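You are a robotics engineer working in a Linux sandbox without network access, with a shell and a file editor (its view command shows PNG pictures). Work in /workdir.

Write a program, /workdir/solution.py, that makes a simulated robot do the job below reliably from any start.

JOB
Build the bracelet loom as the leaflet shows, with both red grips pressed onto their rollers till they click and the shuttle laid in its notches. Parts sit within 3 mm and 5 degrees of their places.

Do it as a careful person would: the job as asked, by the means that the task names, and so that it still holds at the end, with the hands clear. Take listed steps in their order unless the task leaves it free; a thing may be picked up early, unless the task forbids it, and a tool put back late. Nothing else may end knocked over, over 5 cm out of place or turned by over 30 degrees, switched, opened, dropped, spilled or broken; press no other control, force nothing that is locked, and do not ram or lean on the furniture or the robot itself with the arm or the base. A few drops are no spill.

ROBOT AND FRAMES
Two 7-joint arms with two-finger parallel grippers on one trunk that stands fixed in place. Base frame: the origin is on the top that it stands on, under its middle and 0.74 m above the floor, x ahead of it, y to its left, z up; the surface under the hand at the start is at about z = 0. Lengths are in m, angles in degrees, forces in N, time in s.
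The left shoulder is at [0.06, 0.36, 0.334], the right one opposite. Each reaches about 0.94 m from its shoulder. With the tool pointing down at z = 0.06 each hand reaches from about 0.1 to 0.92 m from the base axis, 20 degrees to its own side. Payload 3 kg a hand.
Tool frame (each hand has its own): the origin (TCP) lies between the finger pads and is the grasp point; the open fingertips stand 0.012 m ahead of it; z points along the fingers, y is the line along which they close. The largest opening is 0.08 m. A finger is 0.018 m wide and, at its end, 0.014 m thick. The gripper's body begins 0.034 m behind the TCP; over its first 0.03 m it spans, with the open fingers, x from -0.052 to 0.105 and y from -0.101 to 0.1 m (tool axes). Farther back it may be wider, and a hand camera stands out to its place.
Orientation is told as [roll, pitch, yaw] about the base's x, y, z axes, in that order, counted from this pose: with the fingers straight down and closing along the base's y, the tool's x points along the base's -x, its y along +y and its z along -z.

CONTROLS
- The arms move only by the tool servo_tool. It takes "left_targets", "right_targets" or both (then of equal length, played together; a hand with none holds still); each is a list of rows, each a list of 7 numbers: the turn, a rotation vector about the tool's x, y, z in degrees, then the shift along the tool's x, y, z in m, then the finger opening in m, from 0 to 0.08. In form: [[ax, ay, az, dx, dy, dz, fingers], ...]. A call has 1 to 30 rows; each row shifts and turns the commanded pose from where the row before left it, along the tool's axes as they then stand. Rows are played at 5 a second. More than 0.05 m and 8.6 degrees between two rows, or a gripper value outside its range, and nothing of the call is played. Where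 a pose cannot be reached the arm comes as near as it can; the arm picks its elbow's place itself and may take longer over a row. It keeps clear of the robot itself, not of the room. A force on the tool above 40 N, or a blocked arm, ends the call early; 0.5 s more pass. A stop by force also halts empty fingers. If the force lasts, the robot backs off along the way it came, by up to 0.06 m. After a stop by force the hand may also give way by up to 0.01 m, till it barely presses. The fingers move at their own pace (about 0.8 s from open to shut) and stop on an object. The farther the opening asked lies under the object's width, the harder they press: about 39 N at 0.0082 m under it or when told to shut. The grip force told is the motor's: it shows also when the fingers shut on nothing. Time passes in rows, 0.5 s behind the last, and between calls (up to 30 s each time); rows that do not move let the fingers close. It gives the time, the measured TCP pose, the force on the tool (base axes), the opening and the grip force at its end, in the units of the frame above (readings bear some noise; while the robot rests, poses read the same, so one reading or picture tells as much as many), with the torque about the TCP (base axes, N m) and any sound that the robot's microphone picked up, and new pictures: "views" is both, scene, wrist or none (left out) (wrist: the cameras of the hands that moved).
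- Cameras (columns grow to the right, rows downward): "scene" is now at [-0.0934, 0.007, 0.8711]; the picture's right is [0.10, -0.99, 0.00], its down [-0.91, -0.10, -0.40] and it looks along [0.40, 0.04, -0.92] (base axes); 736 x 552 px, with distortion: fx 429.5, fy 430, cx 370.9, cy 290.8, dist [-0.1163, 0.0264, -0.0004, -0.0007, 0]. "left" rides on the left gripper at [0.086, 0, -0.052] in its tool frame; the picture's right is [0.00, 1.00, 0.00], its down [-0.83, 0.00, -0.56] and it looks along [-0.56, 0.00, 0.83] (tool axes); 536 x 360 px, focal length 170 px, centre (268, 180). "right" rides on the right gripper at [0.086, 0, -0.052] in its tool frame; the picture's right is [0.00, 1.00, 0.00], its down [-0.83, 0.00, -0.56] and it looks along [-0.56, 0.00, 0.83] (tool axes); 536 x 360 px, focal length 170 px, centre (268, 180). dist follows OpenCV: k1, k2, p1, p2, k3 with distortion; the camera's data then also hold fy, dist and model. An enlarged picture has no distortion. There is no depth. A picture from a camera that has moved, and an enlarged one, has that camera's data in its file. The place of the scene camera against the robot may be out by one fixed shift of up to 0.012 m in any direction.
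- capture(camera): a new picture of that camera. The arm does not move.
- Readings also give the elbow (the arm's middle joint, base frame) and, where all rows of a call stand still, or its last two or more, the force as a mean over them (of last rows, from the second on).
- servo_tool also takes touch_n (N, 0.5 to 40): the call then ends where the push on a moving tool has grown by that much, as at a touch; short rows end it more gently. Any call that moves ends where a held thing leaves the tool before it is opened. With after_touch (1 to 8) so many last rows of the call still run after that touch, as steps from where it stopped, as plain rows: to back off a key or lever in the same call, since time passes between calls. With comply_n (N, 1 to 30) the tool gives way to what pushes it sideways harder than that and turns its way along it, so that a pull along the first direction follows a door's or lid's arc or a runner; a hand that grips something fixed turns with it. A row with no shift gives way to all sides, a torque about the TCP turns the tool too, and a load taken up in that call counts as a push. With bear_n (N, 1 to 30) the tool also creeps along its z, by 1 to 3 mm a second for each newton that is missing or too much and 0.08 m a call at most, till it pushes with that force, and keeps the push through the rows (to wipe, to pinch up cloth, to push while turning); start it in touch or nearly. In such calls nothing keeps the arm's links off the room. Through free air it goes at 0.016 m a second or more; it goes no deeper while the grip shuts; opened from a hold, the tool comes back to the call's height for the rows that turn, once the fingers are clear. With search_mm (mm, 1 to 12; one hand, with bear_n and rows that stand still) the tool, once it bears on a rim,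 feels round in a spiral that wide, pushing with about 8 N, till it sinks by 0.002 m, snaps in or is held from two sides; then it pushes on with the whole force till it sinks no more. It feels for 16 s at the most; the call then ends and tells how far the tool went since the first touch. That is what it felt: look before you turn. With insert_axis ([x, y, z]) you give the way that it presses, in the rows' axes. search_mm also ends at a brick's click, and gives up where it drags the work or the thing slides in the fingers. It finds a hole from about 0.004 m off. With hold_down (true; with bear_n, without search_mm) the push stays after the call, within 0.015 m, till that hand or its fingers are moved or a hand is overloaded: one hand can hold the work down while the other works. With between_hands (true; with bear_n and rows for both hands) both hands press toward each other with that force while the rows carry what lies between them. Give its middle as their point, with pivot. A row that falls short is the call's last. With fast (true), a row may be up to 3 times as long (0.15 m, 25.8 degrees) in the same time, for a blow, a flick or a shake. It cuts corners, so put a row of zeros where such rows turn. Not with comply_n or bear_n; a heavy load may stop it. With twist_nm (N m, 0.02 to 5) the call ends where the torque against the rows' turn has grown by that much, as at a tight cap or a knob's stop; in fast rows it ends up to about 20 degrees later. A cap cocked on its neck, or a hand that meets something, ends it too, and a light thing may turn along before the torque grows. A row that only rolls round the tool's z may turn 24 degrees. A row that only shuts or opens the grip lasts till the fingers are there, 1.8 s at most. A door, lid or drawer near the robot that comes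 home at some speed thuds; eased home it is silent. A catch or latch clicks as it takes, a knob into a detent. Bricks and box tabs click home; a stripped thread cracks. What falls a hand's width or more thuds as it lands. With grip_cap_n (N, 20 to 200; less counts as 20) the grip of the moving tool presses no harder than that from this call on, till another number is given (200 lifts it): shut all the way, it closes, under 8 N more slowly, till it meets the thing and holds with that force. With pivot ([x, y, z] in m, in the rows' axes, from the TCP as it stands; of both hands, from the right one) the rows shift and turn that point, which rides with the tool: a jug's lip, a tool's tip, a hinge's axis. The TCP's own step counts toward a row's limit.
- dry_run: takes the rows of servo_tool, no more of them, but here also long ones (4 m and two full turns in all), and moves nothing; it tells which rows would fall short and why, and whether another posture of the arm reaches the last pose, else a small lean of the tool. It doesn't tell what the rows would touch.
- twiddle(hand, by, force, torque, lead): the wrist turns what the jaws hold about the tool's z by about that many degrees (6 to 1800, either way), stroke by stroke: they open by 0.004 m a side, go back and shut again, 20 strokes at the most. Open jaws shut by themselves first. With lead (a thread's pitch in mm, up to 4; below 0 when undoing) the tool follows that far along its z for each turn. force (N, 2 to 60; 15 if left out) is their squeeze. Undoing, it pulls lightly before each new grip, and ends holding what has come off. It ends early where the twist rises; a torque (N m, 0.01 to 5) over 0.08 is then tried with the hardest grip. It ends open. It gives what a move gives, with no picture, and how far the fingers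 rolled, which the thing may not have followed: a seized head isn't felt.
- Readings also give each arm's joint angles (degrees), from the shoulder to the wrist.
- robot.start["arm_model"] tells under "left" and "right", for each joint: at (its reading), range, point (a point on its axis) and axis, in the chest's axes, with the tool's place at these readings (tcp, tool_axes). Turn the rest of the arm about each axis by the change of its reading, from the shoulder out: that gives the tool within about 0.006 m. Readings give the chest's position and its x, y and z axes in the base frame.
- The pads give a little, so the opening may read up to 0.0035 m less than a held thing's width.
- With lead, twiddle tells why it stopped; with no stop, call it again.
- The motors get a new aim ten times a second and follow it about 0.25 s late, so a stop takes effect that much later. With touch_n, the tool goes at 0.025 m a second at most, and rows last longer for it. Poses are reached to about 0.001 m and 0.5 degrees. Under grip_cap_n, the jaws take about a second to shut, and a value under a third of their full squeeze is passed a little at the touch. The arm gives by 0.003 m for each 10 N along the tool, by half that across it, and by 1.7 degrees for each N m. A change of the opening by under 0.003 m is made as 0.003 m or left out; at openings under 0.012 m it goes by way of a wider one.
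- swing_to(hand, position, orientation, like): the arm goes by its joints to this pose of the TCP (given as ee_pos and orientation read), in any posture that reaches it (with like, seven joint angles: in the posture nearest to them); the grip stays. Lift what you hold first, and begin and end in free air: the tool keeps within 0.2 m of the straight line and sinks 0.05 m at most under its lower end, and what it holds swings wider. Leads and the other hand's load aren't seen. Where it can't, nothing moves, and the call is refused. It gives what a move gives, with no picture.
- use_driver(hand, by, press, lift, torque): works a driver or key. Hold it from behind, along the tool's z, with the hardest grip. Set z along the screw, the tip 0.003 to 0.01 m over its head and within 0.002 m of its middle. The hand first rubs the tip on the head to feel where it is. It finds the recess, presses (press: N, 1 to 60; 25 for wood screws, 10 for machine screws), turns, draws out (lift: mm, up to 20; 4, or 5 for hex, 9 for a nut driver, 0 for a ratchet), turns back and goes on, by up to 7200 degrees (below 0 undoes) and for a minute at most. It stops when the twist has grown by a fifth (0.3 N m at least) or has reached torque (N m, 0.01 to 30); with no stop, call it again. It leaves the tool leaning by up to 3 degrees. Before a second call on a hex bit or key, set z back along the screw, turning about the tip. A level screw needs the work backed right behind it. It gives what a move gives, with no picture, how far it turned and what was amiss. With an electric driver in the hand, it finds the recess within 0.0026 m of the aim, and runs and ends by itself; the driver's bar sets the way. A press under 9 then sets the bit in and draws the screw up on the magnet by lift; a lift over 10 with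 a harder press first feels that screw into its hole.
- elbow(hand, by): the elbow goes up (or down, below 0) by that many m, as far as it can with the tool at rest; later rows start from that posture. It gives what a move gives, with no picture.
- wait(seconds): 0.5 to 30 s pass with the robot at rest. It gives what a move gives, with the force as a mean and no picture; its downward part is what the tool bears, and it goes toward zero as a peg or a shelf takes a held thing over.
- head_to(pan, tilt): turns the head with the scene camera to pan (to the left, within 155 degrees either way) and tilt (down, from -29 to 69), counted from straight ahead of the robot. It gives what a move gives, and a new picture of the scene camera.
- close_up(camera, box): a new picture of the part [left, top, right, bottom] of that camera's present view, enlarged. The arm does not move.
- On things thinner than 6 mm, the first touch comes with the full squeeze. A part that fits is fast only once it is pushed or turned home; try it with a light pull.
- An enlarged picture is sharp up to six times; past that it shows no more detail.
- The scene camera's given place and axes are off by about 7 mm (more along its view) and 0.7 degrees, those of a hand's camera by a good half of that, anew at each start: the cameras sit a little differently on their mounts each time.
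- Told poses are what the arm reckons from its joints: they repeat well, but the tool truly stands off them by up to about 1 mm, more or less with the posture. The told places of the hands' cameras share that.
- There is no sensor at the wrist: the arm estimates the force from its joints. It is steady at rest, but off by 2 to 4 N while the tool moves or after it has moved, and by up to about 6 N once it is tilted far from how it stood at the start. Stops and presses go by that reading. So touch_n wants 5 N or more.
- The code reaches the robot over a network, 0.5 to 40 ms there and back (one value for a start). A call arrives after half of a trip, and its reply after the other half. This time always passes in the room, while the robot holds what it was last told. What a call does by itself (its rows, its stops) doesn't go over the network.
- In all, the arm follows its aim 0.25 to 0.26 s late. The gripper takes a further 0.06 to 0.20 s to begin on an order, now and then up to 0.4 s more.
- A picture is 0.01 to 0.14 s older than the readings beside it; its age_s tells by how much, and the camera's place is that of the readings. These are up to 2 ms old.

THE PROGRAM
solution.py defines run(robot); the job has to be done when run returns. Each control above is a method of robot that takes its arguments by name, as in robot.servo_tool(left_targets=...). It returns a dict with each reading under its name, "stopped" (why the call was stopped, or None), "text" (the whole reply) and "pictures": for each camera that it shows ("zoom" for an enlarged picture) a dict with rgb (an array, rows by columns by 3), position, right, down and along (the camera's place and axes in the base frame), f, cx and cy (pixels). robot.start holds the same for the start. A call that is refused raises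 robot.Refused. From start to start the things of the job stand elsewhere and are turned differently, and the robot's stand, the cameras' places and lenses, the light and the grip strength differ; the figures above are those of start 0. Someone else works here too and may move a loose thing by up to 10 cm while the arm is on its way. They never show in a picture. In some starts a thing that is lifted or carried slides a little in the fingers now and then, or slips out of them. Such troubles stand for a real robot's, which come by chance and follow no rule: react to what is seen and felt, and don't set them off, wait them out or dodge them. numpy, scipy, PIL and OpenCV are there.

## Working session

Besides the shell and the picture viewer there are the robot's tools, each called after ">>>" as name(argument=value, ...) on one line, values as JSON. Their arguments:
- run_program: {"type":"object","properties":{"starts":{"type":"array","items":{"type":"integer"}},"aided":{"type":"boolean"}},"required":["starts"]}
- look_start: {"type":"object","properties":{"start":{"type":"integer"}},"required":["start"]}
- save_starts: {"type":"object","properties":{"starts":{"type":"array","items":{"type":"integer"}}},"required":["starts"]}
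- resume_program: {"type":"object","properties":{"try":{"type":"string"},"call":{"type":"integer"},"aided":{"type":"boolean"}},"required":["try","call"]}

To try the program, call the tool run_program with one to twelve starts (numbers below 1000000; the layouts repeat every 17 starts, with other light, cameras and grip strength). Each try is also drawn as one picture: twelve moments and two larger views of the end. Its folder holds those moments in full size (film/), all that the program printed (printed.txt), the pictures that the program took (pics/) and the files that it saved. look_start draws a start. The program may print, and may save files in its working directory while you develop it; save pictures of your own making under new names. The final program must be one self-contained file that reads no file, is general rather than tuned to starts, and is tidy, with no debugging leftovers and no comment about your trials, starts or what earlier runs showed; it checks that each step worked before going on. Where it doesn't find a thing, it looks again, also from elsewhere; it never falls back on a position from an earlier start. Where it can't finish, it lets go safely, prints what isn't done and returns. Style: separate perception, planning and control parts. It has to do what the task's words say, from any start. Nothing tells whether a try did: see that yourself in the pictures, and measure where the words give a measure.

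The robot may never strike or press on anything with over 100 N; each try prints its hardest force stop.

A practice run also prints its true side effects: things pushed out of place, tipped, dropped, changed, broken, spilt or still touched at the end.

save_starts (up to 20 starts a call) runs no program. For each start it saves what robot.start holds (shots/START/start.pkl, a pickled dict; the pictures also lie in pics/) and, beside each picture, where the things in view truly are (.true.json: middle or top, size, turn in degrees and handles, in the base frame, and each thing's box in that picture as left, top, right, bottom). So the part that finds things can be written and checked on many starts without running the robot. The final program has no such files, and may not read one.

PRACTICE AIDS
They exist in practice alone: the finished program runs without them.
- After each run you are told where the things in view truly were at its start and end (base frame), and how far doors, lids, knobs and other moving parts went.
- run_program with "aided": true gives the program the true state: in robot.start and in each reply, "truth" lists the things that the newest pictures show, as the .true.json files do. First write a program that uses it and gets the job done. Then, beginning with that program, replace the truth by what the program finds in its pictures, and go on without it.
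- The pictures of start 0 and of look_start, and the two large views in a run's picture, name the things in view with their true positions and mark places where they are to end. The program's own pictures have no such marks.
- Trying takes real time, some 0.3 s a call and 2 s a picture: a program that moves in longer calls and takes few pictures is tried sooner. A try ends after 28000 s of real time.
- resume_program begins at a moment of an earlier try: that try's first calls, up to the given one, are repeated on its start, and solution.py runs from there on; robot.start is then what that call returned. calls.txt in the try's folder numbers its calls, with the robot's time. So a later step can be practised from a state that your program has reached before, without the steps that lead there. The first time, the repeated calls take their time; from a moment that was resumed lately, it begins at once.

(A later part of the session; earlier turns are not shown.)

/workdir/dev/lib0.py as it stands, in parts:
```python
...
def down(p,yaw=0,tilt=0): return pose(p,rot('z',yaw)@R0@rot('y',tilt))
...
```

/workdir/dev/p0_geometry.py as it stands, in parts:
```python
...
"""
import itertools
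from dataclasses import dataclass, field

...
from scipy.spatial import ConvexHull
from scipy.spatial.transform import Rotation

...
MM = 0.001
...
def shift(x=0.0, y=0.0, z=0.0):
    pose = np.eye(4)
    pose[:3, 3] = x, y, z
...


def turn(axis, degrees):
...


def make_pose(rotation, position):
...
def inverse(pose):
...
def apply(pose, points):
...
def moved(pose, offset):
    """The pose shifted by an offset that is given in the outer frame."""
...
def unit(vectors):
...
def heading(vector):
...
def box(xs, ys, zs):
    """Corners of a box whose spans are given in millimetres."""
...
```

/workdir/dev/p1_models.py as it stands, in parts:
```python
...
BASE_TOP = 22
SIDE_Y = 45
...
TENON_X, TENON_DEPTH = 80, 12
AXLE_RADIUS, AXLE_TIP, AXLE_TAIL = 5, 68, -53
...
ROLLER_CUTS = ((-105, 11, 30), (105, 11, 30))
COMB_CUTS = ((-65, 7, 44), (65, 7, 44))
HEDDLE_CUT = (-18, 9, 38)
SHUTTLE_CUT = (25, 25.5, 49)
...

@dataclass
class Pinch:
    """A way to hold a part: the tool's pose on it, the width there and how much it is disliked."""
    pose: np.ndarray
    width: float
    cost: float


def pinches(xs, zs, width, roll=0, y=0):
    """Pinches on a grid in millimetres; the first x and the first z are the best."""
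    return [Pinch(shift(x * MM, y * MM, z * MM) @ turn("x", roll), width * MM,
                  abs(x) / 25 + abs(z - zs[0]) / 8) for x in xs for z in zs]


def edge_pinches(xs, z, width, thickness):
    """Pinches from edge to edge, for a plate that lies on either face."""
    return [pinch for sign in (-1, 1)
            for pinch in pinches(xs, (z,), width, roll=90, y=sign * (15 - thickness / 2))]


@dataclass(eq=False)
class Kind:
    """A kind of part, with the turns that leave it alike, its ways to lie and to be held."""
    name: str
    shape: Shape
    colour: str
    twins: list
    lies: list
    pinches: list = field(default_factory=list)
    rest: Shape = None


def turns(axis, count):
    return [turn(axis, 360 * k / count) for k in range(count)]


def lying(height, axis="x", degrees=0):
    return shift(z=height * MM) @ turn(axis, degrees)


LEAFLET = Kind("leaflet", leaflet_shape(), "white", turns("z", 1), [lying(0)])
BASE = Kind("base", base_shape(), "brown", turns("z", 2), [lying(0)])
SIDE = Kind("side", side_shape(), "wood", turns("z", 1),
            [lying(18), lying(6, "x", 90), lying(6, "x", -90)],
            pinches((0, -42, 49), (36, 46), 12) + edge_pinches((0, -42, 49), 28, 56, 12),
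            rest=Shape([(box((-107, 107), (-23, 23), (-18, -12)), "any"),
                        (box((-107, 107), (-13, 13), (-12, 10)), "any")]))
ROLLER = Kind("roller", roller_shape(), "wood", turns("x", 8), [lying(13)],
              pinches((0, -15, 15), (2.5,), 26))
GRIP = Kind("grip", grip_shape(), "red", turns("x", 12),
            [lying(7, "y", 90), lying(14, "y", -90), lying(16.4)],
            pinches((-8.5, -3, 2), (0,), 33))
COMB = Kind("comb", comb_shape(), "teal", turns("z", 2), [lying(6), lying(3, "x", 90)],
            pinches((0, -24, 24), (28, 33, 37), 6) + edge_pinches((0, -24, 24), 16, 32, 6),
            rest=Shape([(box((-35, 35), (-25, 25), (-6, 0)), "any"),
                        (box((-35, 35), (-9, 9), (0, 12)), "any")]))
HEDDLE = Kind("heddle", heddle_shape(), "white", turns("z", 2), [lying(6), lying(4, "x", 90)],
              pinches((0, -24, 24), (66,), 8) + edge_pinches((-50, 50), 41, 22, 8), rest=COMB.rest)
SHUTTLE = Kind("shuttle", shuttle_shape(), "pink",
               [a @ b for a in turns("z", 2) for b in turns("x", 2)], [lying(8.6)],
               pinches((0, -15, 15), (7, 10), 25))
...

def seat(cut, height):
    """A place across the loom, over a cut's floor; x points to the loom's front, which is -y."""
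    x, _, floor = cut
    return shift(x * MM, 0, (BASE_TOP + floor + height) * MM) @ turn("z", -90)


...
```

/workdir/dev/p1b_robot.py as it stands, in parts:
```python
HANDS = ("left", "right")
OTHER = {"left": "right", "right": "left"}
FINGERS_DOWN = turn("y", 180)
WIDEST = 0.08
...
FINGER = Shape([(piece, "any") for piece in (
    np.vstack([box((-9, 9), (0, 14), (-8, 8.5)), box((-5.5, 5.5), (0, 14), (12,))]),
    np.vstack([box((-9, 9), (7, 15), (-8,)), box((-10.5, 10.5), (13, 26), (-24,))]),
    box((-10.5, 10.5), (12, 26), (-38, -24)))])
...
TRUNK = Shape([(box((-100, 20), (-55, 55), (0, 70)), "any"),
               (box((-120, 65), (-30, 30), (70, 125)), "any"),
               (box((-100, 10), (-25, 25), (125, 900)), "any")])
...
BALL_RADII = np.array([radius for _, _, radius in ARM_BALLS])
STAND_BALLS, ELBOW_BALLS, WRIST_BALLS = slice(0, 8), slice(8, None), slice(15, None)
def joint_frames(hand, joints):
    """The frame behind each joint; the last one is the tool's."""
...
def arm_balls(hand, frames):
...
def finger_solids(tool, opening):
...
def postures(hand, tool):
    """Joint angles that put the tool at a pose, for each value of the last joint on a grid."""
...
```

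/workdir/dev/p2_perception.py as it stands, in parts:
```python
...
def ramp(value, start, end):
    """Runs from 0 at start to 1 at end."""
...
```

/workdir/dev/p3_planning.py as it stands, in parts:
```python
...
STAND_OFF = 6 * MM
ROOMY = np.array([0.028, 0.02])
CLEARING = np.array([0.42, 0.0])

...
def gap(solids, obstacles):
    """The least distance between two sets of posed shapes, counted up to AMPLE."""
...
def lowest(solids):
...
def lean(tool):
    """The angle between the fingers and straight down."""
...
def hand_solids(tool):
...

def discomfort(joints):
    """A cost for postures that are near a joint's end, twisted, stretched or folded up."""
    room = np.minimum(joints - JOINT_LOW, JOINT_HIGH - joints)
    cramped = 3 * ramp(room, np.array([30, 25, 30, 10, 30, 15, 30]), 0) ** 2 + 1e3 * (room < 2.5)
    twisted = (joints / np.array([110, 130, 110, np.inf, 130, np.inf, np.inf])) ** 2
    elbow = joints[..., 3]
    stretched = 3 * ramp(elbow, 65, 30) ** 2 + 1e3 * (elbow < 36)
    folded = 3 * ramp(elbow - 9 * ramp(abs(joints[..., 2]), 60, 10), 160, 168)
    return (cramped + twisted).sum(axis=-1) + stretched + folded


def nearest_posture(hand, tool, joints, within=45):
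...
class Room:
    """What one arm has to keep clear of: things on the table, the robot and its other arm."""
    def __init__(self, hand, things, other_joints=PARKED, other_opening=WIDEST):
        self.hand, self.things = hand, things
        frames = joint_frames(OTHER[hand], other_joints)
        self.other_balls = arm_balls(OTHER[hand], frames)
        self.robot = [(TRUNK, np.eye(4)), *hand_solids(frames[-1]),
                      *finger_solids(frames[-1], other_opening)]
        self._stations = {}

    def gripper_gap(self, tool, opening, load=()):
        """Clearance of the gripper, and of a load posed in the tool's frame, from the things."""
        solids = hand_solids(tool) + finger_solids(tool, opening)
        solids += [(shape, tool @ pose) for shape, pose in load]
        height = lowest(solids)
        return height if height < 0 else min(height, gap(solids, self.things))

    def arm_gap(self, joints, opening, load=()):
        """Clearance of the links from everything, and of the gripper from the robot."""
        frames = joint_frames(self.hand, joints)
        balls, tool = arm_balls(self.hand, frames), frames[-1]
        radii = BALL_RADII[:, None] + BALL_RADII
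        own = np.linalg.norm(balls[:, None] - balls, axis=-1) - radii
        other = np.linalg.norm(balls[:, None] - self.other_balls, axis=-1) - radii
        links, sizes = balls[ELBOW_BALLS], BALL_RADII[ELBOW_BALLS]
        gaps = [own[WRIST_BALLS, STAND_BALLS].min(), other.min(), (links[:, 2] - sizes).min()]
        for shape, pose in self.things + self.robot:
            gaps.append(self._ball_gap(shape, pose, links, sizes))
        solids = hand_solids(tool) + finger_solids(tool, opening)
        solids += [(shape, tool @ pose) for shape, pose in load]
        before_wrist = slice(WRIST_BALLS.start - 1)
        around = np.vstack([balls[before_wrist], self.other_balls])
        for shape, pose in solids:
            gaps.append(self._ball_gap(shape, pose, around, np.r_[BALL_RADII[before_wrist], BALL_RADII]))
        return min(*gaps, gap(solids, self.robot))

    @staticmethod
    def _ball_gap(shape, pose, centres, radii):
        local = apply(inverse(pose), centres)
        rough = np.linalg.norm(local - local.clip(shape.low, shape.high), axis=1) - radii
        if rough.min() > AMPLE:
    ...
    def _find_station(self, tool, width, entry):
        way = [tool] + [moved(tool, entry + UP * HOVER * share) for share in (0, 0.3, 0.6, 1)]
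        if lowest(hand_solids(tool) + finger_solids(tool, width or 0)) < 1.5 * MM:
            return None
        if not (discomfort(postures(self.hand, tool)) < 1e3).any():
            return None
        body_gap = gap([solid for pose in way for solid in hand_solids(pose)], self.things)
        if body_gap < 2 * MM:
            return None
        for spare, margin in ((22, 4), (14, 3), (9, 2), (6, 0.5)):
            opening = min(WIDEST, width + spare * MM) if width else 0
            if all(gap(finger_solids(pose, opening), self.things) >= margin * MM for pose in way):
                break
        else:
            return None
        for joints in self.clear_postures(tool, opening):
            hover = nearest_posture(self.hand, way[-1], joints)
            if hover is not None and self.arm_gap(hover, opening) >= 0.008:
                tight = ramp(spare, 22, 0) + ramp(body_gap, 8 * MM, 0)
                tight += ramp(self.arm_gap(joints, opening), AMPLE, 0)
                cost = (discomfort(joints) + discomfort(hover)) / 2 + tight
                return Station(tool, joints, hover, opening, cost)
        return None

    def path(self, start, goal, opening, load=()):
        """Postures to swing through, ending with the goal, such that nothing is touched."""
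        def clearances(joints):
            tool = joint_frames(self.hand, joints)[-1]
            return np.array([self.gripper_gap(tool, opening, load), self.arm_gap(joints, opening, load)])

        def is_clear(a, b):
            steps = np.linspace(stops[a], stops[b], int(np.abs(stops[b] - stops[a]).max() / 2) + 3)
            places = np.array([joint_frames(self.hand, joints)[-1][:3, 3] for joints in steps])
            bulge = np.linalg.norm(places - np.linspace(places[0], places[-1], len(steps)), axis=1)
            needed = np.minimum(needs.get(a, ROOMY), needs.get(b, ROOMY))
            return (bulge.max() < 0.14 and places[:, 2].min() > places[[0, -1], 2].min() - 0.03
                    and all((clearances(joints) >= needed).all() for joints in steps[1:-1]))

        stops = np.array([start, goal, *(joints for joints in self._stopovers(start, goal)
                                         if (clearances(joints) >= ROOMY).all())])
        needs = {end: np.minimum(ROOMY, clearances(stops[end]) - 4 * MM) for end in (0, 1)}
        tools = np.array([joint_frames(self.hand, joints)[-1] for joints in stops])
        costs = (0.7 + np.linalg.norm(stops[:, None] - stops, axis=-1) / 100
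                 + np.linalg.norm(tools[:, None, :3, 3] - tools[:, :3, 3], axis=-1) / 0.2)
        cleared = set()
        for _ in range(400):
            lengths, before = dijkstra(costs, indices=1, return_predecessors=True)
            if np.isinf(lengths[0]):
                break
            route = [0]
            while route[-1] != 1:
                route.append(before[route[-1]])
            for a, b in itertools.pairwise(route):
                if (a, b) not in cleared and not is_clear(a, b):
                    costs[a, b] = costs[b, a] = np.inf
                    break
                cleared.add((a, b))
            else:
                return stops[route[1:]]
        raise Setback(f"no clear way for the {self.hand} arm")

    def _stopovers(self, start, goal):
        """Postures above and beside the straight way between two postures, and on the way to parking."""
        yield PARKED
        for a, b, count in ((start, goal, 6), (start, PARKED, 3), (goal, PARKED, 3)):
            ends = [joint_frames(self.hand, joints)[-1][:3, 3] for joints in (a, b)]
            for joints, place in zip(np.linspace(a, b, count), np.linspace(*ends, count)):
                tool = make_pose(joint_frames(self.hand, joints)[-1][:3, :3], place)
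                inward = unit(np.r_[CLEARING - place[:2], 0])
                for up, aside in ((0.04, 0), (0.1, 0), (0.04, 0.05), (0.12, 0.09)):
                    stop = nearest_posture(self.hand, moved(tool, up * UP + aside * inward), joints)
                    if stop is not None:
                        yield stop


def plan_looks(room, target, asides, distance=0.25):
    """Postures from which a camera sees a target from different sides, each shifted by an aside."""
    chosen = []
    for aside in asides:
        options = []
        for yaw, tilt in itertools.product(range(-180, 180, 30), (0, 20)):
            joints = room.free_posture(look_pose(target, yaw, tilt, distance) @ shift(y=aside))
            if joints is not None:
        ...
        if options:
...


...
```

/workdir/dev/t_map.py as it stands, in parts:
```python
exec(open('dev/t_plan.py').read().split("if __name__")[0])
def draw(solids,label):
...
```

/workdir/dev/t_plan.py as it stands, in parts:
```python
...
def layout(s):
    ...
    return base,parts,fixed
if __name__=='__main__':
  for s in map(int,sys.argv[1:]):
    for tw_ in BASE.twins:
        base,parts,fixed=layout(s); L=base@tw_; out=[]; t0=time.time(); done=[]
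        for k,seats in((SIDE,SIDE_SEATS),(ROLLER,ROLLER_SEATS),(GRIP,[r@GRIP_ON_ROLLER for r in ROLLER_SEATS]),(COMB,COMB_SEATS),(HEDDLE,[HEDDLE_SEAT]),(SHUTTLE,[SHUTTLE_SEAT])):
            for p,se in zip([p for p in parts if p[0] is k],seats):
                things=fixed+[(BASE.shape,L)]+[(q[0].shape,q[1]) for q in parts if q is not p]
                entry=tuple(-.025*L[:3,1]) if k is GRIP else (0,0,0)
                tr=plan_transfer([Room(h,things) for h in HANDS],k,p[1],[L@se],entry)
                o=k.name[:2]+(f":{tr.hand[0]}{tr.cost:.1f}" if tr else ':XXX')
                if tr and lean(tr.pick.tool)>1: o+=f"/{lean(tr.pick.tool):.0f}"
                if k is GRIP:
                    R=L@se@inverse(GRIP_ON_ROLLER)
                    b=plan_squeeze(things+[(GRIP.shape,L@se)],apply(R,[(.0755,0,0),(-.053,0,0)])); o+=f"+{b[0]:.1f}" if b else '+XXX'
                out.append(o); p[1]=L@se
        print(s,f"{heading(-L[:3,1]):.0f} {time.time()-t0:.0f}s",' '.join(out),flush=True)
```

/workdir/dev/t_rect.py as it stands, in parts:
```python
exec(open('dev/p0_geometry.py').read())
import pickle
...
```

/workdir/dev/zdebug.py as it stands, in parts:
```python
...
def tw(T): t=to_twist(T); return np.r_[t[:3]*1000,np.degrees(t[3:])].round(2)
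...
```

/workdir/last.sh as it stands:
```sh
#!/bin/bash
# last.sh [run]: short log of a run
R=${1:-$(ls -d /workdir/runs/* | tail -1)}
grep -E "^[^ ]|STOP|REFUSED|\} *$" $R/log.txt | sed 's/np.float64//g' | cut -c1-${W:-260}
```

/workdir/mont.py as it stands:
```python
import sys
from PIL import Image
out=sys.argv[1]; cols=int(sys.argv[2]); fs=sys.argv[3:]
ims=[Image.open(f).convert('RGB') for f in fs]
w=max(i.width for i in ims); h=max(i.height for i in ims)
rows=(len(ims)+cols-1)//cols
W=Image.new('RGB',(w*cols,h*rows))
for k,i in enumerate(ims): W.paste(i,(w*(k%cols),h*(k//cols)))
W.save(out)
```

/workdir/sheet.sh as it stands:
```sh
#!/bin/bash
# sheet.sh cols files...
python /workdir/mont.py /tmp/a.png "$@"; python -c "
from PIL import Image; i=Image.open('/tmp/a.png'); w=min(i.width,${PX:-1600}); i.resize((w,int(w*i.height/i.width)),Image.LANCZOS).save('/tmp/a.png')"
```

```bash
cd /workdir; R=$(ls -d runs/* | tail -1); ./last.sh; ./sheet.sh 3 $(ls $R/o*.jpg | tail -6)
```

```text
reckoned [ 0.62 -0.18 -0.09  0.07 -0.19 -0.08]
INSPECT grip [ 0.9   0.27 -0.05  1.17  0.08 -0.62] [(0.79), (0.72)]
CHECKPOINT 210
0 ([-0.3, 3.9, -0.3], [1.6, -2.4, 1.5]) ([0.3, -4.7, -0.4], [0.7, 3.2, 1.0])
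1 ([0.4, 4.0, 0.3], [1.8, -5.0, 1.3]) ([-0.4, -4.3, -0.2], [0.8, 5.4, 0.5])
2 ([0.5, 3.9, 1.1], [1.9, -7.4, 0.9]) ([-0.4, -4.6, -0.2], [1.0, 7.8, 0.7])
[('base', [0.233, 0.06, 0.011], 76.0, 0), ('side', [0.277, 0.049, 0.044], 76.0, 0), ('ller', [0.214, -0.043, 0.058], 76.0, 89), ('side', [0.189, 0.071, 0.044], 76.0, 0), ('grip', [0.27, -0.057, 0.058], -105.0, 89)]
3 ([0.5, 3.6, 1.1], [1.9, -9.7, 1.2]) ([-0.2, -5.4, -0.3], [1.1, 9.9, 1.1])
4 ([0.3, 3.2, 1.5], [2.1, -11.2, 1.1]) ([-0.1, -5.8, -0.3], [0.7, 12.2, 1.0])
5 ([0.7, 3.3, 2.0], [1.9, -14.0, 1.3]) ([-0.0, -5.7, -0.3], [0.4, 14.4, 1.1])
[('base', [0.233, 0.06, 0.011], 76.0, 0), ('side', [0.277, 0.049, 0.044], 76.0, 0), ('ller', [0.215, -0.043, 0.058], 76.0, 89), ('side', [0.189, 0.071, 0.044], 76.0, 0), ('grip', [0.271, -0.057, 0.059], -105.0, 89)]
6 ([0.8, 3.1, 1.9], [1.6, -16.0, 1.4]) ([-0.2, -6.1, -0.3], [1.4, 16.8, 1.0])
  #222 t293.6 servo_tool left 3  [0.2954, -0.0629, 0.061] [0.1, -44.5, 166.0] F [17.9, -2.6, 1.4] M [-0.22, -0.02, 0.15] g 0.0   {'heard': 'snap'}
7 ([0.8, 3.3, 2.0], [1.9, -18.0, 1.4]) ([-0.4, -6.7, -0.1], [1.3, 18.3, 0.9])
8 ([0.9, 3.2, 2.1], [2.0, -18.9, 1.3]) ([-0.3, -6.9, -0.1], [1.3, 19.7, 0.9])
[('base', [0.233, 0.06, 0.011], 76.0, 0), ('side', [0.278, 0.049, 0.044], 76.0, 2), ('ller', [0.216, -0.043, 0.058], 76.0, 89), ('side', [0.189, 0.071, 0.044], 76.0, 0), ('grip', [0.271, -0.057, 0.059], -105.0, 89)]
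9 ([0.6, 3.0, 2.5], [2.0, -20.6, 1.3]) ([-0.3, -7.2, -0.1], [0.8, 22.3, 1.2])
10 ([1.0, 2.7, 3.1], [1.8, -23.0, 1.3]) ([-0.1, -7.4, -0.2], [0.2, 25.4, 1.5])
11 ([1.2, 2.9, 3.2], [2.1, -26.0, 1.3]) ([-0.3, -7.4, -0.2], [2.0, 27.3, 0.8])
[('base', [0.233, 0.06, 0.011], 76.0, 0), ('side', [0.278, 0.049, 0.044], 76.0, 3), ('ller', [0.216, -0.043, 0.058], 76.0, 89), ('side', [0.19, 0.071, 0.044], 76.0, 0), ('grip', [0.271, -0.056, 0.06], -105.0, 89)]
reckoned [0. 0. 0. 0. 0. 0.]
INSPECT grip [-0.36  0.84  0.33 -0.22  0.21 -0.62] [0.0, (0.9)]
CHECKPOINT 239
```

View /tmp/a.png

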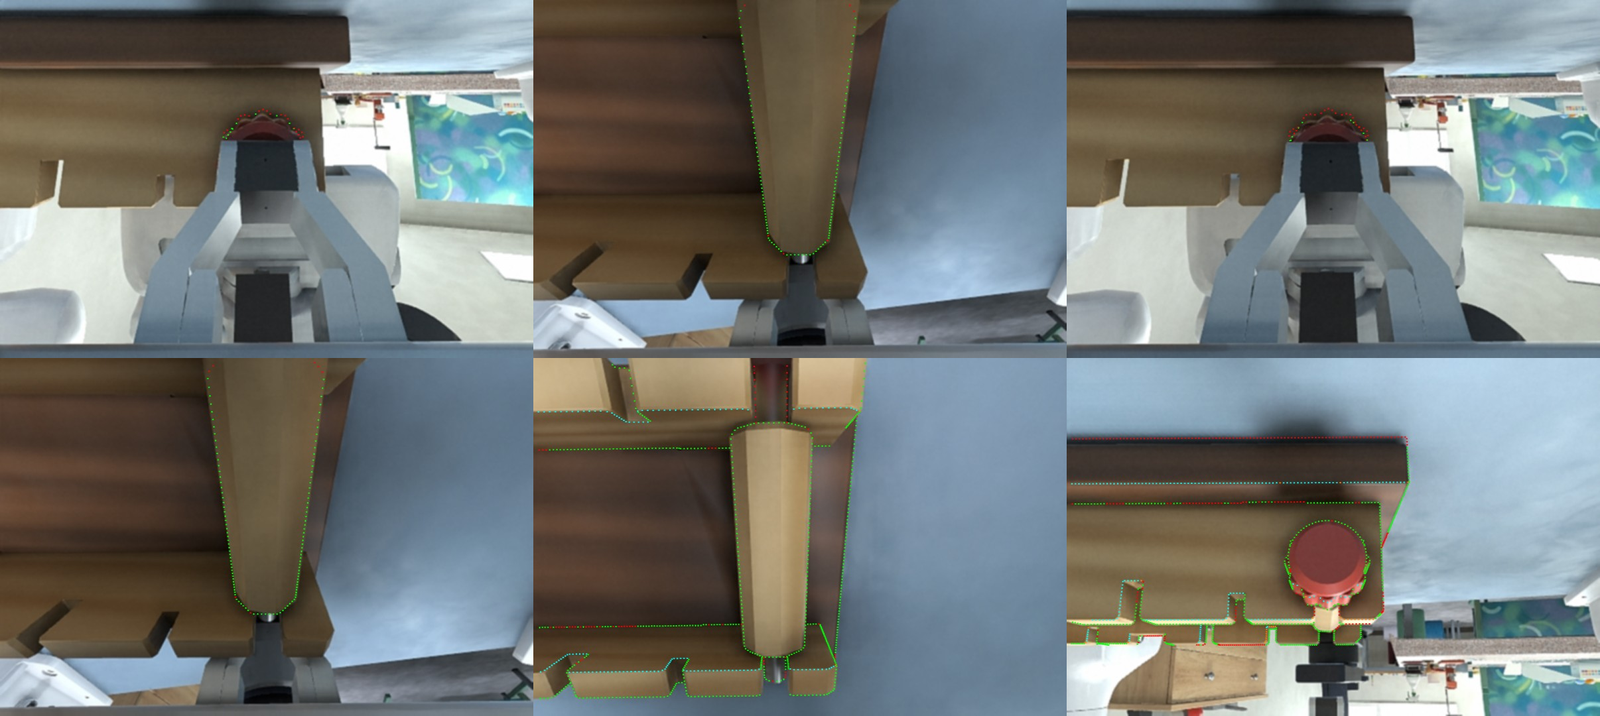

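```bash
cd /workdir; mkdir -p old; cp dev/p*.py old/; python - <<'EOF'
s=open('dev/p1b_robot.py').read()
s=s.replace("""    np.vstack([box((-9, 9), (0, 14), (-8, 8.5)), box((-5.5, 5.5), (0, 14), (12,))]),
""","""    box((-9, 9), (0, 14), (-8, 12)),
""")
open('dev/p1b_robot.py','w').write(s)

s=open('dev/p1_models.py').read()
s=s[:s.index("def seat(cut")]+'''@dataclass(eq=False)
class Seat:
    """A part's place in the loom's frame, and the stroke over which it slides in."""
    name: str
    kind: Kind
    pose: np.ndarray
    depth: float
    direction: tuple = (0, 0, -1)

    def way_in(self, loom):
        return loom[:3, :3] @ self.direction

    def entry(self, loom):
        """The level shift from the seat to where the part is brought down."""
        return tuple(-(self.depth + 0.012) * self.way_in(loom) * (1, 1, 0))


def across(cut, height):
    """A pose across the loom, over a cut's floor; x points to the loom's front, which is -y."""
    x, _, floor = cut
    return shift(x * MM, 0, (BASE_TOP + floor + height) * MM) @ turn("z", -90)


ENDS = ("left", "right")
GRIP_ON_ROLLER = shift(x=60.5 * MM) @ turn("z", 180)
# The outer face of a grip that waits for its click and the far tip of its axle, in its seat's frame.
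SQUEEZED_ENDS = np.array([(-15, 0, 0), (60.5 - AXLE_TAIL, 0, 0)]) * MM
SEATS = [
    *(Seat(f"{name} side", SIDE, shift(0, y * MM, BASE_TOP * MM), TENON_DEPTH * MM)
      for name, y in (("back", SIDE_Y), ("front", -SIDE_Y))),
    *(Seat(f"{end} roller", ROLLER, across(cut, AXLE_RADIUS), 34 * MM)
      for end, cut in zip(ENDS, ROLLER_CUTS)),
    *(Seat(f"{end} grip", GRIP, across(cut, AXLE_RADIUS) @ GRIP_ON_ROLLER, 15 * MM, (0, 1, 0))
      for end, cut in zip(ENDS, ROLLER_CUTS)),
    *(Seat(f"{end} comb", COMB, across(cut, -8), 20 * MM) for end, cut in zip(ENDS, COMB_CUTS)),
    Seat("heddle", HEDDLE, across(HEDDLE_CUT, -30), 48 * MM),
    Seat("shuttle", SHUTTLE, across(SHUTTLE_CUT, 2.5), 7 * MM)]
'''
open('dev/p1_models.py','w').write(s)

s=open('dev/p3_planning.py').read()
a=s.index("    def path(self"); b=s.index("def plan_looks")
s=s[:a]+'''    def path(self, start, goal, opening, load=()):
        """Postures to swing through, ending with the goal, such that nothing is touched; or None."""
        def clearances(joints):
            tool = joint_frames(self.hand, joints)[-1]
            return np.array([self.gripper_gap(tool, opening, load), self.arm_gap(joints, opening, load)])

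        def is_clear(a, b):
            steps = np.linspace(stops[a], stops[b], int(np.abs(stops[b] - stops[a]).max() / 2) + 3)
            needed = np.minimum(needs.get(a, ROOMY), needs.get(b, ROOMY))
            if any((clearances(joints) < needed).any() for joints in random.permutation(steps[1:-1])):
                return False
            places = np.array([joint_frames(self.hand, joints)[-1][:3, 3] for joints in steps])
            bulge = np.linalg.norm(places - np.linspace(places[0], places[-1], len(steps)), axis=1)
            return bulge.max() < 0.14 and places[:, 2].min() > places[[0, -1], 2].min() - 0.03

        random, stops, verdicts = np.random.default_rng(0), [start, goal], {}
        needs = {end: np.minimum(ROOMY, clearances(stops[end]) - 4 * MM) for end in (0, 1)}
        scattered = (centre + random.normal(0, spread, 7) for centre in (start, goal, (start + goal) / 2)
                     for spread in np.linspace(5, 35, 80))
        for stopovers in ((), self._stopovers(start, goal), scattered):
            stops += [joints for joints in stopovers
                      if discomfort(joints) < 8 and (clearances(joints) >= ROOMY).all()]
            places = [joint_frames(self.hand, joints)[-1][:3, 3] for joints in stops]
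            route = shortest_route(0.7 + cdist(stops, stops) / 100 + cdist(places, places) / 0.2,
                                   is_clear, verdicts)
            if route:
                return [stops[index] for index in route[1:]]
        return None

'''+s[s.index("    def _stopovers"):b]+s[b:s.index("@dataclass\nclass Transfer")]+'''@dataclass
class Hold:
    """How a hand holds a part at a station."""
    hand: str
    grasp: Pinch
    station: Station
    cost: float


def is_workable(tool):
    return lean(tool) < 62 and abs(tool[2, 1]) < 0.55


def lean_cost(tool):
    return (lean(tool) / 30) ** 2 + 4 * tool[2, 1] ** 2


@functools.cache
def grasps_of(kind):
    """Every pinch of a kind at every tilt at which the hand stays clear of the part itself."""
    found = {}
    for pinch, tilt, flip in itertools.product(kind.pinches, turns("y", 24), turns("z", 2)):
        grasp = pinch.pose @ tilt @ flip
        if gap(hand_solids(grasp), [(kind.shape, np.eye(4))]) > 6 * MM:
            for twin in kind.twins:
                key = tuple((twin @ grasp * 2000).round().ravel())
                found.setdefault(key, Pinch(twin @ grasp, pinch.width, pinch.cost))
    return list(found.values())


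def plan_holds(room, grasps, pose, entry=(0, 0, 0), slack=0.0):
    """The easiest way for a hand to hold a part at a pose, and those that cost up to slack more."""
    holds = []
    options = [(grasp.cost + lean_cost(pose @ grasp.pose), grasp)
               for grasp in grasps if is_workable(pose @ grasp.pose)]
    for cost, grasp in sorted(options, key=lambda option: option[0]):
        if holds and cost > cheapest(holds).cost + slack:
            break
        station = room.station(pose @ grasp.pose, grasp.width, entry)
        if station:
            holds.append(Hold(room.hand, grasp, station, cost + station.cost))
    return [hold for hold in holds if hold.cost <= cheapest(holds).cost + slack]


def twin_grasps(kind, grasp):
    return [Pinch(twin @ grasp.pose, grasp.width, 0) for twin in kind.twins]


def plan_place(room, grasp, seat, loom):
    """The easiest hold in which a part, held with this grasp, gets into a seat; or None."""
    return cheapest(plan_holds(room, twin_grasps(seat.kind, grasp), loom @ seat.pose, seat.entry(loom)))


def plan_direct(room, pose, seat, loom, limit=np.inf):
    """The hold with which to take a part so that the same hand can seat it; or None."""
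    best = None
    options = [(grasp.cost + lean_cost(pose @ grasp.pose), grasp)
               for grasp in grasps_of(seat.kind) if is_workable(pose @ grasp.pose)]
    for cost, grasp in sorted(options, key=lambda option: option[0]):
        place = plan_place(room, grasp, seat, loom) if cost < limit else None
        if place and cost + place.cost < limit:
            pick = cheapest(plan_holds(room, [grasp], pose))
            if pick and pick.cost + place.cost < limit:
                limit = pick.cost + place.cost
                best = replace(pick, cost=limit)
    return best


@dataclass
class Handover:
    """The taker's grasp, and for each hand its opening and its posture before they meet."""
    grasp: Pinch
    postures: dict
    cost: float


def gripper_solids(tool, opening):
    return hand_solids(tool) + finger_solids(tool, opening)


def sharing_gap(first, second):
    """The clearance between two hands while either one comes to a part that the other holds."""
    def coming(grasp):
        return [solid for back in (0, 0.015, 0.03) for solid in
                gripper_solids(grasp.pose @ shift(z=-back), min(WIDEST, grasp.width + HANDOVER_SPARE))]

    shut = [gripper_solids(grasp.pose, grasp.width) for grasp in (first, second)]
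    least = gap(*shut)
    return least if least < 4 * MM else min(least, gap(coming(first), shut[1]), gap(coming(second), shut[0]))


def plan_meeting(things, shape, giver, given, taken):
    """Where in the air two hands can both hold a part with their grasps; or None."""
    taker, grasps = OTHER[giver], {giver: given.pose, OTHER[giver]: taken.pose}
    wrists = [apply(grasps[hand], (0, 0, -0.15)) for hand in HANDS]
    abreast = make_pose(Rotation.align_vectors([(0, 1, 0)], [wrists[0] - wrists[1]])[0].as_matrix(), 0)
    options = []
    for place, yaw, spin in itertools.product(MEETING_PLACES, (0, -30, 30), turns("y", 12)):
        pose = shift(*place) @ turn("z", yaw) @ spin @ abreast @ shift(*-shape.middle)
        choices = [postures(hand, pose @ grasps[hand]) for hand in (giver, taker)]
        if all(len(choice) for choice in choices):
            joints = [choice[discomfort(choice).argmin()] for choice in choices]
            options.append((sum(map(discomfort, joints)) + 10 * (place[2] - 0.15), pose, *joints))
    for cost, pose, giving, taking in sorted(options, key=lambda option: option[0])[:15]:
        before, after = (nearest_posture(hand, pose @ grasps[hand] @ shift(z=-HANDOVER_STROKE), joints)
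                         for hand, joints in ((taker, taking), (giver, giving)))
        if cost > 100 or before is None or after is None:
            continue
        alone = [(Room(giver, things), giving, [(shape, inverse(given.pose))]),
                 (Room(giver, things), after, []), (Room(taker, things), before, [])]
        if (all(room.gripper_gap(joint_frames(room.hand, joints)[-1], WIDEST, load) > 0.025
                and room.arm_gap(joints, WIDEST, load) > 0.02 for room, joints, load in alone)
                and Room(taker, things, giving, given.width).links_gap(taking) > 0.02):
            return Handover(taken, {giver: giving, taker: before}, cost)
    return None


def plan_handover(rooms, picks, seat, loom):
    """Of some holds on a part, the best from which the other hand takes it to a seat, and how."""
    kind, pairs, found = seat.kind, [], []
    for giver in {pick.hand for pick in picks}:
        places = plan_holds(rooms[OTHER[giver]], grasps_of(kind), loom @ seat.pose, seat.entry(loom), 3)
        takes = [(place.cost, grasp) for place in places for grasp in twin_grasps(kind, place.grasp)]
        gives = [pick for pick in picks if pick.hand == giver]
        if takes:
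            apart = cdist([apply(pick.grasp.pose, (0, 0, -0.12)) for pick in gives],
                          [apply(grasp.pose, (0, 0, -0.12)) for _, grasp in takes])
            pairs += [(gives[i].cost + takes[j][0] + 2 * ramp(apart[i, j], 0.24, 0.16), gives[i], takes[j][1])
                      for i, j in np.argwhere(apart > 0.16)]
    for cost, pick, taken in sorted(pairs, key=lambda pair: pair[0])[:3000]:
        clearance = sharing_gap(pick.grasp, taken)
        if clearance >= 4 * MM:
            handover = plan_meeting(rooms[pick.hand].things, kind.shape, pick.hand, pick.grasp, taken)
            cost += HANDOVER_COST + 2 * ramp(clearance, 8 * MM, 4 * MM)
            found.append((replace(pick, cost=cost + handover.cost), handover) if handover else None)
            if len(found) >= (5 if any(found) else 15):
                break
    return min(filter(None, found), key=lambda plan: plan[0].cost, default=(None, None))


def plan_pick(rooms, pose, seat, loom):
    """The hold with which a part gets to a seat most easily, in one hand or through both; or None."""
    best = None
    for room in rooms.values():
        best = plan_direct(room, pose, seat, loom, best.cost if best else np.inf) or best
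    if best and best.cost < HANDOVER_COST + 3:
        return best
    picks = [hold for room in rooms.values() for hold in plan_holds(room, grasps_of(seat.kind), pose, slack=3)]
    return cheapest([best, plan_handover(rooms, picks, seat, loom)[0]])


def pushing_tools(point, direction):
    """Costs and poses of a tool whose shut fingertips touch a point, to push it in a level direction."""
    tips = np.vstack([apply(pose, shape.pieces[0]) for shape, pose in finger_solids(np.eye(4), 0)])
    for back, aside, roll in itertools.product((5, 15, 30, 45), range(-40, 41, 20), range(0, 360, 90)):
        tool = (turn("z", heading(direction)) @ turn("x", aside) @ turn("y", -back) @ FINGERS_DOWN
                @ turn("z", roll))
        corners = apply(tool, tips)
        foremost = corners[corners @ direction > (corners @ direction).max() - MM]
        cost = abs(back - 20) / 30 + (aside / 35) ** 2 + roll % 180 / 90
        yield cost, moved(tool, point - foremost.mean(axis=0))


@dataclass
class Squeeze:
    """For each hand the station just off an end of a roller and the direction in which it pushes."""
    stations: dict
    directions: dict
    cost: float


def plan_squeezes(rooms, ends):
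    """Ways to push two ends together with a hand at each, the easiest first."""
    along, pairs = unit(ends[1] - ends[0]), []
    for hands in (HANDS, HANDS[::-1]):
        directions = dict(zip(hands, (along, -along)))
        options = [[(cost + discomfort(postures(hand, tool)).min(initial=1e3), tool)
                    for cost, tool in pushing_tools(end - STAND_OFF * directions[hand], directions[hand])]
                   for hand, end in zip(hands, ends)]
        pairs += [(a[0] + b[0], dict(zip(hands, (a[1], b[1]))), directions)
                  for a, b in itertools.product(*options) if a[0] + b[0] < 12]
    for cost, tools, directions in sorted(pairs, key=lambda pair: pair[0]):
        left, right = (rooms[hand].station(tools[hand], None) for hand in HANDS)
        if left and right and all(Room("left", [], other, 0).arm_gap(joints, 0) > 0.025
                                  for joints in (left.joints, left.hover_joints)
                                  for other in (right.joints, right.hover_joints)):
            yield Squeeze({"left": left, "right": right}, directions, cost)
'''
s=s.replace('''    def arm_gap(self, joints, opening, load=()):
        """Clearance of the links from everything, and of the gripper from the robot."""
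        frames = joint_frames(self.hand, joints)
        balls, tool = arm_balls(self.hand, frames), frames[-1]
        radii''','''    def links_gap(self, joints):
        """Clearance of the links from everything."""
        balls = arm_balls(self.hand, joint_frames(self.hand, joints))
        radii''').replace('''            gaps.append(self._ball_gap(shape, pose, links, sizes))
        solids = hand_solids(tool) + finger_solids(tool, opening)
        solids += [(shape, tool @ pose) for shape, pose in load]
        before_wrist = slice(WRIST_BALLS.start - 1)
        around = np.vstack([balls[before_wrist], self.other_balls])
        for shape, pose in solids:
            gaps.append(self._ball_gap(shape, pose, around, np.r_[BALL_RADII[before_wrist], BALL_RADII]))
        return min(*gaps, gap(solids, self.robot))
''','''            gaps.append(self._ball_gap(shape, pose, links, sizes))
        return min(gaps)

    def arm_gap(self, joints, opening, load=()):
        """Clearance of the links from everything, and of the gripper from the robot."""
        frames = joint_frames(self.hand, joints)
        solids = gripper_solids(frames[-1], opening, load)
        before_wrist = slice(WRIST_BALLS.start - 1)
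        centres = np.vstack([arm_balls(self.hand, frames)[before_wrist], self.other_balls])
        radii = np.r_[BALL_RADII[before_wrist], BALL_RADII]
        gaps = [self._ball_gap(shape, pose, centres, radii) for shape, pose in solids]
        return min(*gaps, gap(solids, self.robot), self.links_gap(joints))
''').replace('''        solids = hand_solids(tool) + finger_solids(tool, opening)
        solids += [(shape, tool @ pose) for shape, pose in load]
        height''','''        solids = gripper_solids(tool, opening, load)
        height''').replace('''def gripper_solids(tool, opening):
    return hand_solids(tool) + finger_solids(tool, opening)


''','').replace('''def discomfort(''','''def gripper_solids(tool, opening, load=()):
    """The gripper at a pose, with a load that is posed in the tool's frame."""
    return hand_solids(tool) + finger_solids(tool, opening) + [(shape, tool @ pose) for shape, pose in load]


def cheapest(plans):
    return min(filter(None, plans), key=lambda plan: plan.cost, default=None)


def shortest_route(costs, is_clear, verdicts):
    """The cheapest chain of clear links from node 0 to node 1; links are only tested when needed."""
    for (a, b), clear in verdicts.items():
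        costs[a, b] = costs[b, a] = costs[a, b] if clear else np.inf
    for _ in range(1500):
        lengths, before = dijkstra(costs, indices=1, return_predecessors=True)
        if np.isinf(lengths[0]):
            break
        route = [0]
        while route[-1] != 1:
            route.append(before[route[-1]])
        for a, b in itertools.pairwise(route):
            verdicts[a, b] = verdicts.get((a, b)) or is_clear(a, b)
            if not verdicts[a, b]:
                costs[a, b] = costs[b, a] = np.inf
                break
        else:
            return route
    return None


def discomfort(''').replace('''[(TRUNK, np.eye(4)), *hand_solids(frames[-1]),
                      *finger_solids(frames[-1], other_opening)]''','''[(TRUNK, np.eye(4)), *gripper_solids(frames[-1], other_opening)]''').replace("lowest(hand_solids(tool) + finger_solids(tool, width or 0))","lowest(gripper_solids(tool, width or 0))").replace("""Clearance of the gripper, and of a load posed in the tool's frame, from the things.""","Clearance of the gripper and its load from the things.")
s=s.replace("CLEARING =","""HANDOVER_COST, HANDOVER_SPARE, HANDOVER_STROKE = 4, 0.02, 0.06
MEETING_PLACES = ((0.33, 0, 0.17), (0.26, 0, 0.2), (0.33, 0, 0.26))
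CLEARING =""")
open('dev/p3_planning.py','w').write(s)
s=open('dev/p0_geometry.py').read()
s=s.replace("import itertools\nfrom dataclasses import dataclass, field","import functools\nimport itertools\nfrom dataclasses import dataclass, field, replace").replace("from scipy.spatial.transform","from scipy.spatial.distance import cdist\nfrom scipy.spatial.transform")
open('dev/p0_geometry.py','w').write(s)
s=open('dev/t_plan.py').read()
s=s[:s.index("if __name__")]+'''if __name__=='__main__':
  for s in map(int,sys.argv[1:]):
    for tw_ in BASE.twins:
        base,parts,fixed=layout(s); L=base@tw_; out=[]; t0=time.time(); done=[]
        for se in SEATS:
                k=se.kind; p=next((p for p in parts if p[0] is k and id(p) not in done),None)
                if p is None: continue
                done.append(id(p))
                things=fixed+[(BASE.shape,L)]+[(q[0].shape,q[1]) for q in parts if q is not p]
                rooms={h:Room(h,things) for h in HANDS}
                tr=plan_pick(rooms,p[1],se,L)
                o=k.name[:2]+(f":{tr.hand[0]}{tr.cost:.1f}" if tr else ':XXX')
                if tr and lean(tr.station.tool)>1: o+=f"/{lean(tr.station.tool):.0f}"
                if tr:
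                    pl=plan_place(rooms[tr.hand],tr.grasp,se,L)
                    if not pl or pl.cost>tr.cost: o+='H'
                if k is GRIP:
                    b=next(plan_squeezes({h:Room(h,things+[(GRIP.shape,L@se.pose)]) for h in HANDS},apply(L@se.pose,SQUEEZED_ENDS)),None); o+=f"+{b.cost:.1f}" if b else '+XXX'
                out.append(o); p[1]=L@se.pose
        print(s,f"{heading(-L[:3,1]):.0f} {time.time()-t0:.0f}s",' '.join(out[2:]),flush=True)
'''
open('dev/t_plan.py','w').write(s)
EOF
export OMP_NUM_THREADS=1; (timeout 560 python dev/t_plan.py 0 1 4 6  > /tmp/p1.txt 2>&1 &) ; timeout 560 python dev/t_plan.py 9 10 12 14 > /tmp/p2.txt 2>&1; sleep 10; cat /tmp/p1.txt /tmp/p2.txt
```

```text
0 86 16s ro:l0.6 ro:r3.8/15 gr:XXX+1.2 gr:XXX+4.7 co:l1.7 co:r3.6 he:r0.2 sh:r12.9/30H
0 -94 16s ro:r2.3/15 ro:r0.7/15 gr:XXX+4.1 gr:XXX+1.1 co:r3.8/15 co:r2.2 he:r0.3 sh:r12.8/30H
1 176 12s ro:r2.2/15 ro:r0.6 gr:XXX+1.2 gr:XXX+1.0 co:l1.9 co:l2.5 he:r0.1 sh:r10.3/15H
1 -4 11s ro:r3.1/15 ro:r0.2 gr:XXX+1.1 gr:XXX+1.2 co:l2.0 co:r2.2 he:r0.1 sh:r10.3/15H
4 97 14s ro:r2.6 ro:r8.0/15H gr:XXX+1.1 gr:XXX+XXX co:l2.0 co:l2.7 he:l0.9 sh:l3.5
4 -83 12s ro:r9.8/15H ro:r0.7/15 gr:XXX+XXX gr:XXX+1.1 co:l2.1 co:l2.5 he:l0.9 sh:l3.4
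6 -80 16s ro:XXX ro:r0.9/15 gr:XXX+3.3 gr:XXX+0.9 co:l2.0 co:r2.0 he:r0.2 sh:XXX
6 100 15s ro:l0.6 ro:XXX gr:XXX+0.9 gr:XXX+3.1 co:l1.7 co:r2.2 he:r0.2 sh:XXX
9 -37 16s ro:l1.9 ro:XXX gr:XXX+4.8 gr:XXX+1.4 co:l2.3 co:l2.3 he:l0.5 sh:r14.5/45H
9 143 15s ro:l1.4 ro:XXX gr:XXX+1.4 gr:XXX+XXX co:l1.9 co:l2.4 he:r0.2 sh:XXX
10 -71 15s ro:l2.1 ro:l3.4/15 gr:XXX+XXX gr:XXX+1.0 co:l2.3 co:r2.0 he:r0.2 sh:r2.0
10 109 15s ro:l1.0 ro:l4.5/15 gr:XXX+1.0 gr:XXX+XXX co:r1.5 co:l2.7 he:r0.2 sh:r2.1
12 91 17s ro:r1.1/15 ro:r5.3/15 gr:XXX+1.2 gr:XXX+XXX co:r6.4/30 co:l5.1 he:l1.3/15 sh:r8.9H
12 -89 18s ro:r3.9/15 ro:r0.7/15 gr:XXX+XXX gr:XXX+1.1 co:r7.7/30 co:l4.8 he:l1.3/15 sh:r5.7
14 -179 14s ro:l1.4/15 ro:r0.2 gr:XXX+1.0 gr:XXX+1.4 co:l2.2 co:l2.3 he:r0.2 sh:XXX
14 1 13s ro:l0.7 ro:r0.3 gr:XXX+1.3 gr:XXX+1.3 co:l1.8 co:l2.7 he:r0.3 sh:XXX
```

```bash
cd /workdir; sed -i 's/pinches((-8.5, -3, 2), (0,), 33)/pinches((-10, -3, 3), (0,), 33)/' dev/p1_models.py; cat > /tmp/t2.py <<'EOF'
exec(open('dev/t_plan.py').read().split("if __name__")[0])
def setup(s,tw_,name):
    base,parts,fixed=layout(s); L=base@BASE.twins[tw_]; done=[]
    for se in SEATS:
        p=next((p for p in parts if p[0] is se.kind and id(p) not in done),None); done.append(id(p))
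        things=fixed+[(BASE.shape,L)]+[(q[0].shape,q[1]) for q in parts if q is not p]
        if se.name==name: return {h:Room(h,things) for h in HANDS},p[1],se,L
        p[1]=L@se.pose
def desc(h): return f"{h.hand[0]}{h.cost:.1f}{(h.grasp.pose[:3,3]*1000).round().astype(int).tolist()}l{lean(h.station.tool):.0f}o{h.station.opening*1000:.0f}"
if __name__=='__main__':
  for a in ((1,0,'left grip'),(6,0,'left roller'),(9,0,'right roller'),(6,0,'shuttle'),(14,0,'shuttle'),(1,0,'shuttle')):
    rooms,pose,se,L=setup(*a); print(a)
    for h in HANDS:
        for n,hs in(('pick',plan_holds(rooms[h],grasps_of(se.kind),pose,slack=3)),('place',plan_holds(rooms[h],grasps_of(se.kind),L@se.pose,se.entry(L),3))):
            print(' ',n,len(hs),[desc(x) for x in sorted(hs,key=lambda x:x.cost)[:5]])
  G=grasps_of(GRIP); A=[g for g in G if g.pose[0,2]>.8 and g.pose[0,3]<-.009 and g.pose[1,1]>.99]
  for a in A:
    r=sorted(((round(sharing_gap(a,b)*1000,1),round(np.degrees(np.arcsin(b.pose[0,2]))),round(b.pose[0,3]*1000),round(b.pose[0,0],1),round(b.pose[1,1],1)) for b in G if abs(b.pose[0,2])<.3),reverse=True)
    print(tw(a.pose),np.array(r[:6]).tolist())
EOF
python /tmp/t2.py
```

```text
(1, 0, 'left grip')
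  pick 0 []
  place 11 ['l0.6[-10, 0, 0]l0o55', 'l0.6[-10, 0, 0]l0o55', 'l0.9[-3, 0, 0]l0o42', 'l0.9[-3, 0, 0]l0o42', 'l1.0[-10, 0, 0]l15o55']
  pick 66 ['r0.4[-10, 0, 0]l0o55', 'r0.4[-10, 0, 0]l0o55', 'r0.4[-10, 0, 0]l0o55', 'r0.4[-10, 0, 0]l0o55', 'r0.4[-10, 0, 0]l0o55']
  place 19 ['r0.6[-10, 0, 0]l0o55', 'r0.6[-10, 0, 0]l0o55', 'r0.9[-3, 0, 0]l0o42', 'r0.9[-3, 0, 0]l0o42', 'r1.0[-10, 0, 0]l15o55']
(6, 0, 'left roller')
  pick 18 ['l0.5[0, 0, 2]l0o48', 'l0.5[0, 0, 2]l0o48', 'l0.7[0, 0, 2]l15o48', 'l0.7[0, 0, 2]l15o48', 'l0.8[0, 0, 2]l15o48']
  place 0 []
  pick 18 ['r0.3[0, 0, 2]l15o48', 'r0.3[0, 0, 2]l15o48', 'r0.3[0, 0, 2]l0o48', 'r0.5[0, 0, 2]l0o48', 'r0.7[-15, 0, 2]l0o48']
  place 0 []
(9, 0, 'right roller')
  pick 0 []
  place 39 ['l0.1[0, 0, 2]l0o48', 'l0.1[0, 0, 2]l0o48', 'l0.2[0, 0, -2]l0o48', 'l0.2[0, 0, -2]l0o48', 'l0.4[0, 0, 2]l15o48']
  pick 0 []
  place 41 ['r0.2[0, 0, 2]l0o48', 'r0.2[0, 0, -2]l0o48', 'r0.4[0, 0, -2]l15o48', 'r0.4[0, 0, 2]l15o48', 'r0.4[0, 0, 2]l15o48']
(6, 0, 'shuttle')
  pick 0 []
  place 6 ['l1.2[0, 0, 10]l0o31', 'l1.8[-15, 0, 10]l0o31', 'l1.9[15, 0, 10]l0o31', 'l2.4[-15, 0, 10]l0o31', 'l2.4[0, 0, 10]l0o31']
  pick 0 []
  place 6 ['r1.3[0, 0, 10]l0o31', 'r1.8[15, 0, 10]l0o31', 'r1.9[-15, 0, 10]l0o31', 'r1.9[0, 0, 10]l0o31', 'r2.5[-15, 0, 10]l0o31']
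(14, 0, 'shuttle')
  pick 0 []
  place 6 ['l1.2[0, 0, 10]l0o31', 'l1.2[0, 0, 10]l0o31', 'l1.8[-15, 0, 10]l0o31', 'l1.8[-15, 0, 10]l0o31', 'l1.8[15, 0, 10]l0o31']
  pick 0 []
  place 6 ['r1.3[0, 0, 10]l0o31', 'r1.3[0, 0, 10]l0o31', 'r1.9[-15, 0, 10]l0o31', 'r1.9[-15, 0, 10]l0o31', 'r1.9[15, 0, 10]l0o31']
(1, 0, 'shuttle')
  pick 1 ['l5.2[-15, 0, 10]l45o47']
  place 6 ['l1.3[0, 0, 10]l0o31', 'l1.3[0, 0, 10]l0o31', 'l1.9[-15, 0, 10]l0o31', 'l1.9[-15, 0, 10]l0o31', 'l1.9[15, 0, 10]l0o31']
  pick 5 ['r1.8[-15, 0, 7]l15o47', 'r2.2[-15, 0, 10]l15o47', 'r2.9[0, 0, 10]l30o47', 'r3.2[-15, 0, 10]l30o47', 'r3.5[-15, 0, 10]l30o47']
  place 6 ['r1.2[0, 0, 10]l0o31', 'r1.2[0, 0, 10]l0o31', 'r1.8[-15, 0, 10]l0o31', 'r1.8[-15, 0, 10]l0o31', 'r1.8[15, 0, 10]l0o31']
[-10.   0.   0.   0.  60.   0.] [[0.9, -15.0, -3.0, 1.0, -0.0], [0.9, -15.0, -3.0, 1.0, 0.0], [-0.4, 0.0, -10.0, -1.0, -1.0], [-0.5, 0.0, -3.0, -1.0, -0.0], [-0.5, 0.0, -3.0, -1.0, 0.0], [-0.5, -15.0, -3.0, 1.0, -0.5]]
[-10.   0.   0.  -0. 120.  -0.] [[0.9, -15.0, -3.0, 1.0, -0.0], [0.9, -15.0, -3.0, 1.0, 0.0], [-0.5, 0.0, -3.0, -1.0, -0.0], [-0.5, 0.0, -3.0, -1.0, 0.0], [-0.5, -15.0, -3.0, 1.0, 0.5], [-0.5, -15.0, -3.0, -1.0, -0.5]]
[-10.   0.   0.   0.  75.   0.] [[2.1, -15.0, -3.0, 1.0, -0.0], [2.1, -15.0, -3.0, 1.0, 0.0], [-0.0, -15.0, -3.0, -1.0, -0.9], [-0.0, -15.0, -3.0, -1.0, -0.9], [-0.2, 0.0, -10.0, -1.0, -0.0], [-0.2, 0.0, -10.0, -1.0, 0.0]]
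[-10.   0.   0.  -0. 105.  -0.] [[2.1, -15.0, -3.0, 1.0, -0.0], [2.1, -15.0, -3.0, 1.0, 0.0], [-0.0, -15.0, -3.0, -1.0, 0.9], [-0.0, -15.0, -3.0, -1.0, 0.9], [-0.2, 0.0, -10.0, -1.0, 0.5], [-0.2, 0.0, -10.0, -1.0, 0.5]]
[-10.   0.   0.   0.  90.   0.] [[-0.2, 0.0, -10.0, 1.0, 0.9], [-0.2, 0.0, -10.0, 1.0, 0.9], [-0.4, -15.0, 3.0, 1.0, 0.5], [-0.4, -15.0, 3.0, 1.0, -0.5], [-0.6, -15.0, 3.0, 1.0, 0.5], [-0.6, -15.0, 3.0, 1.0, -0.5]]
```

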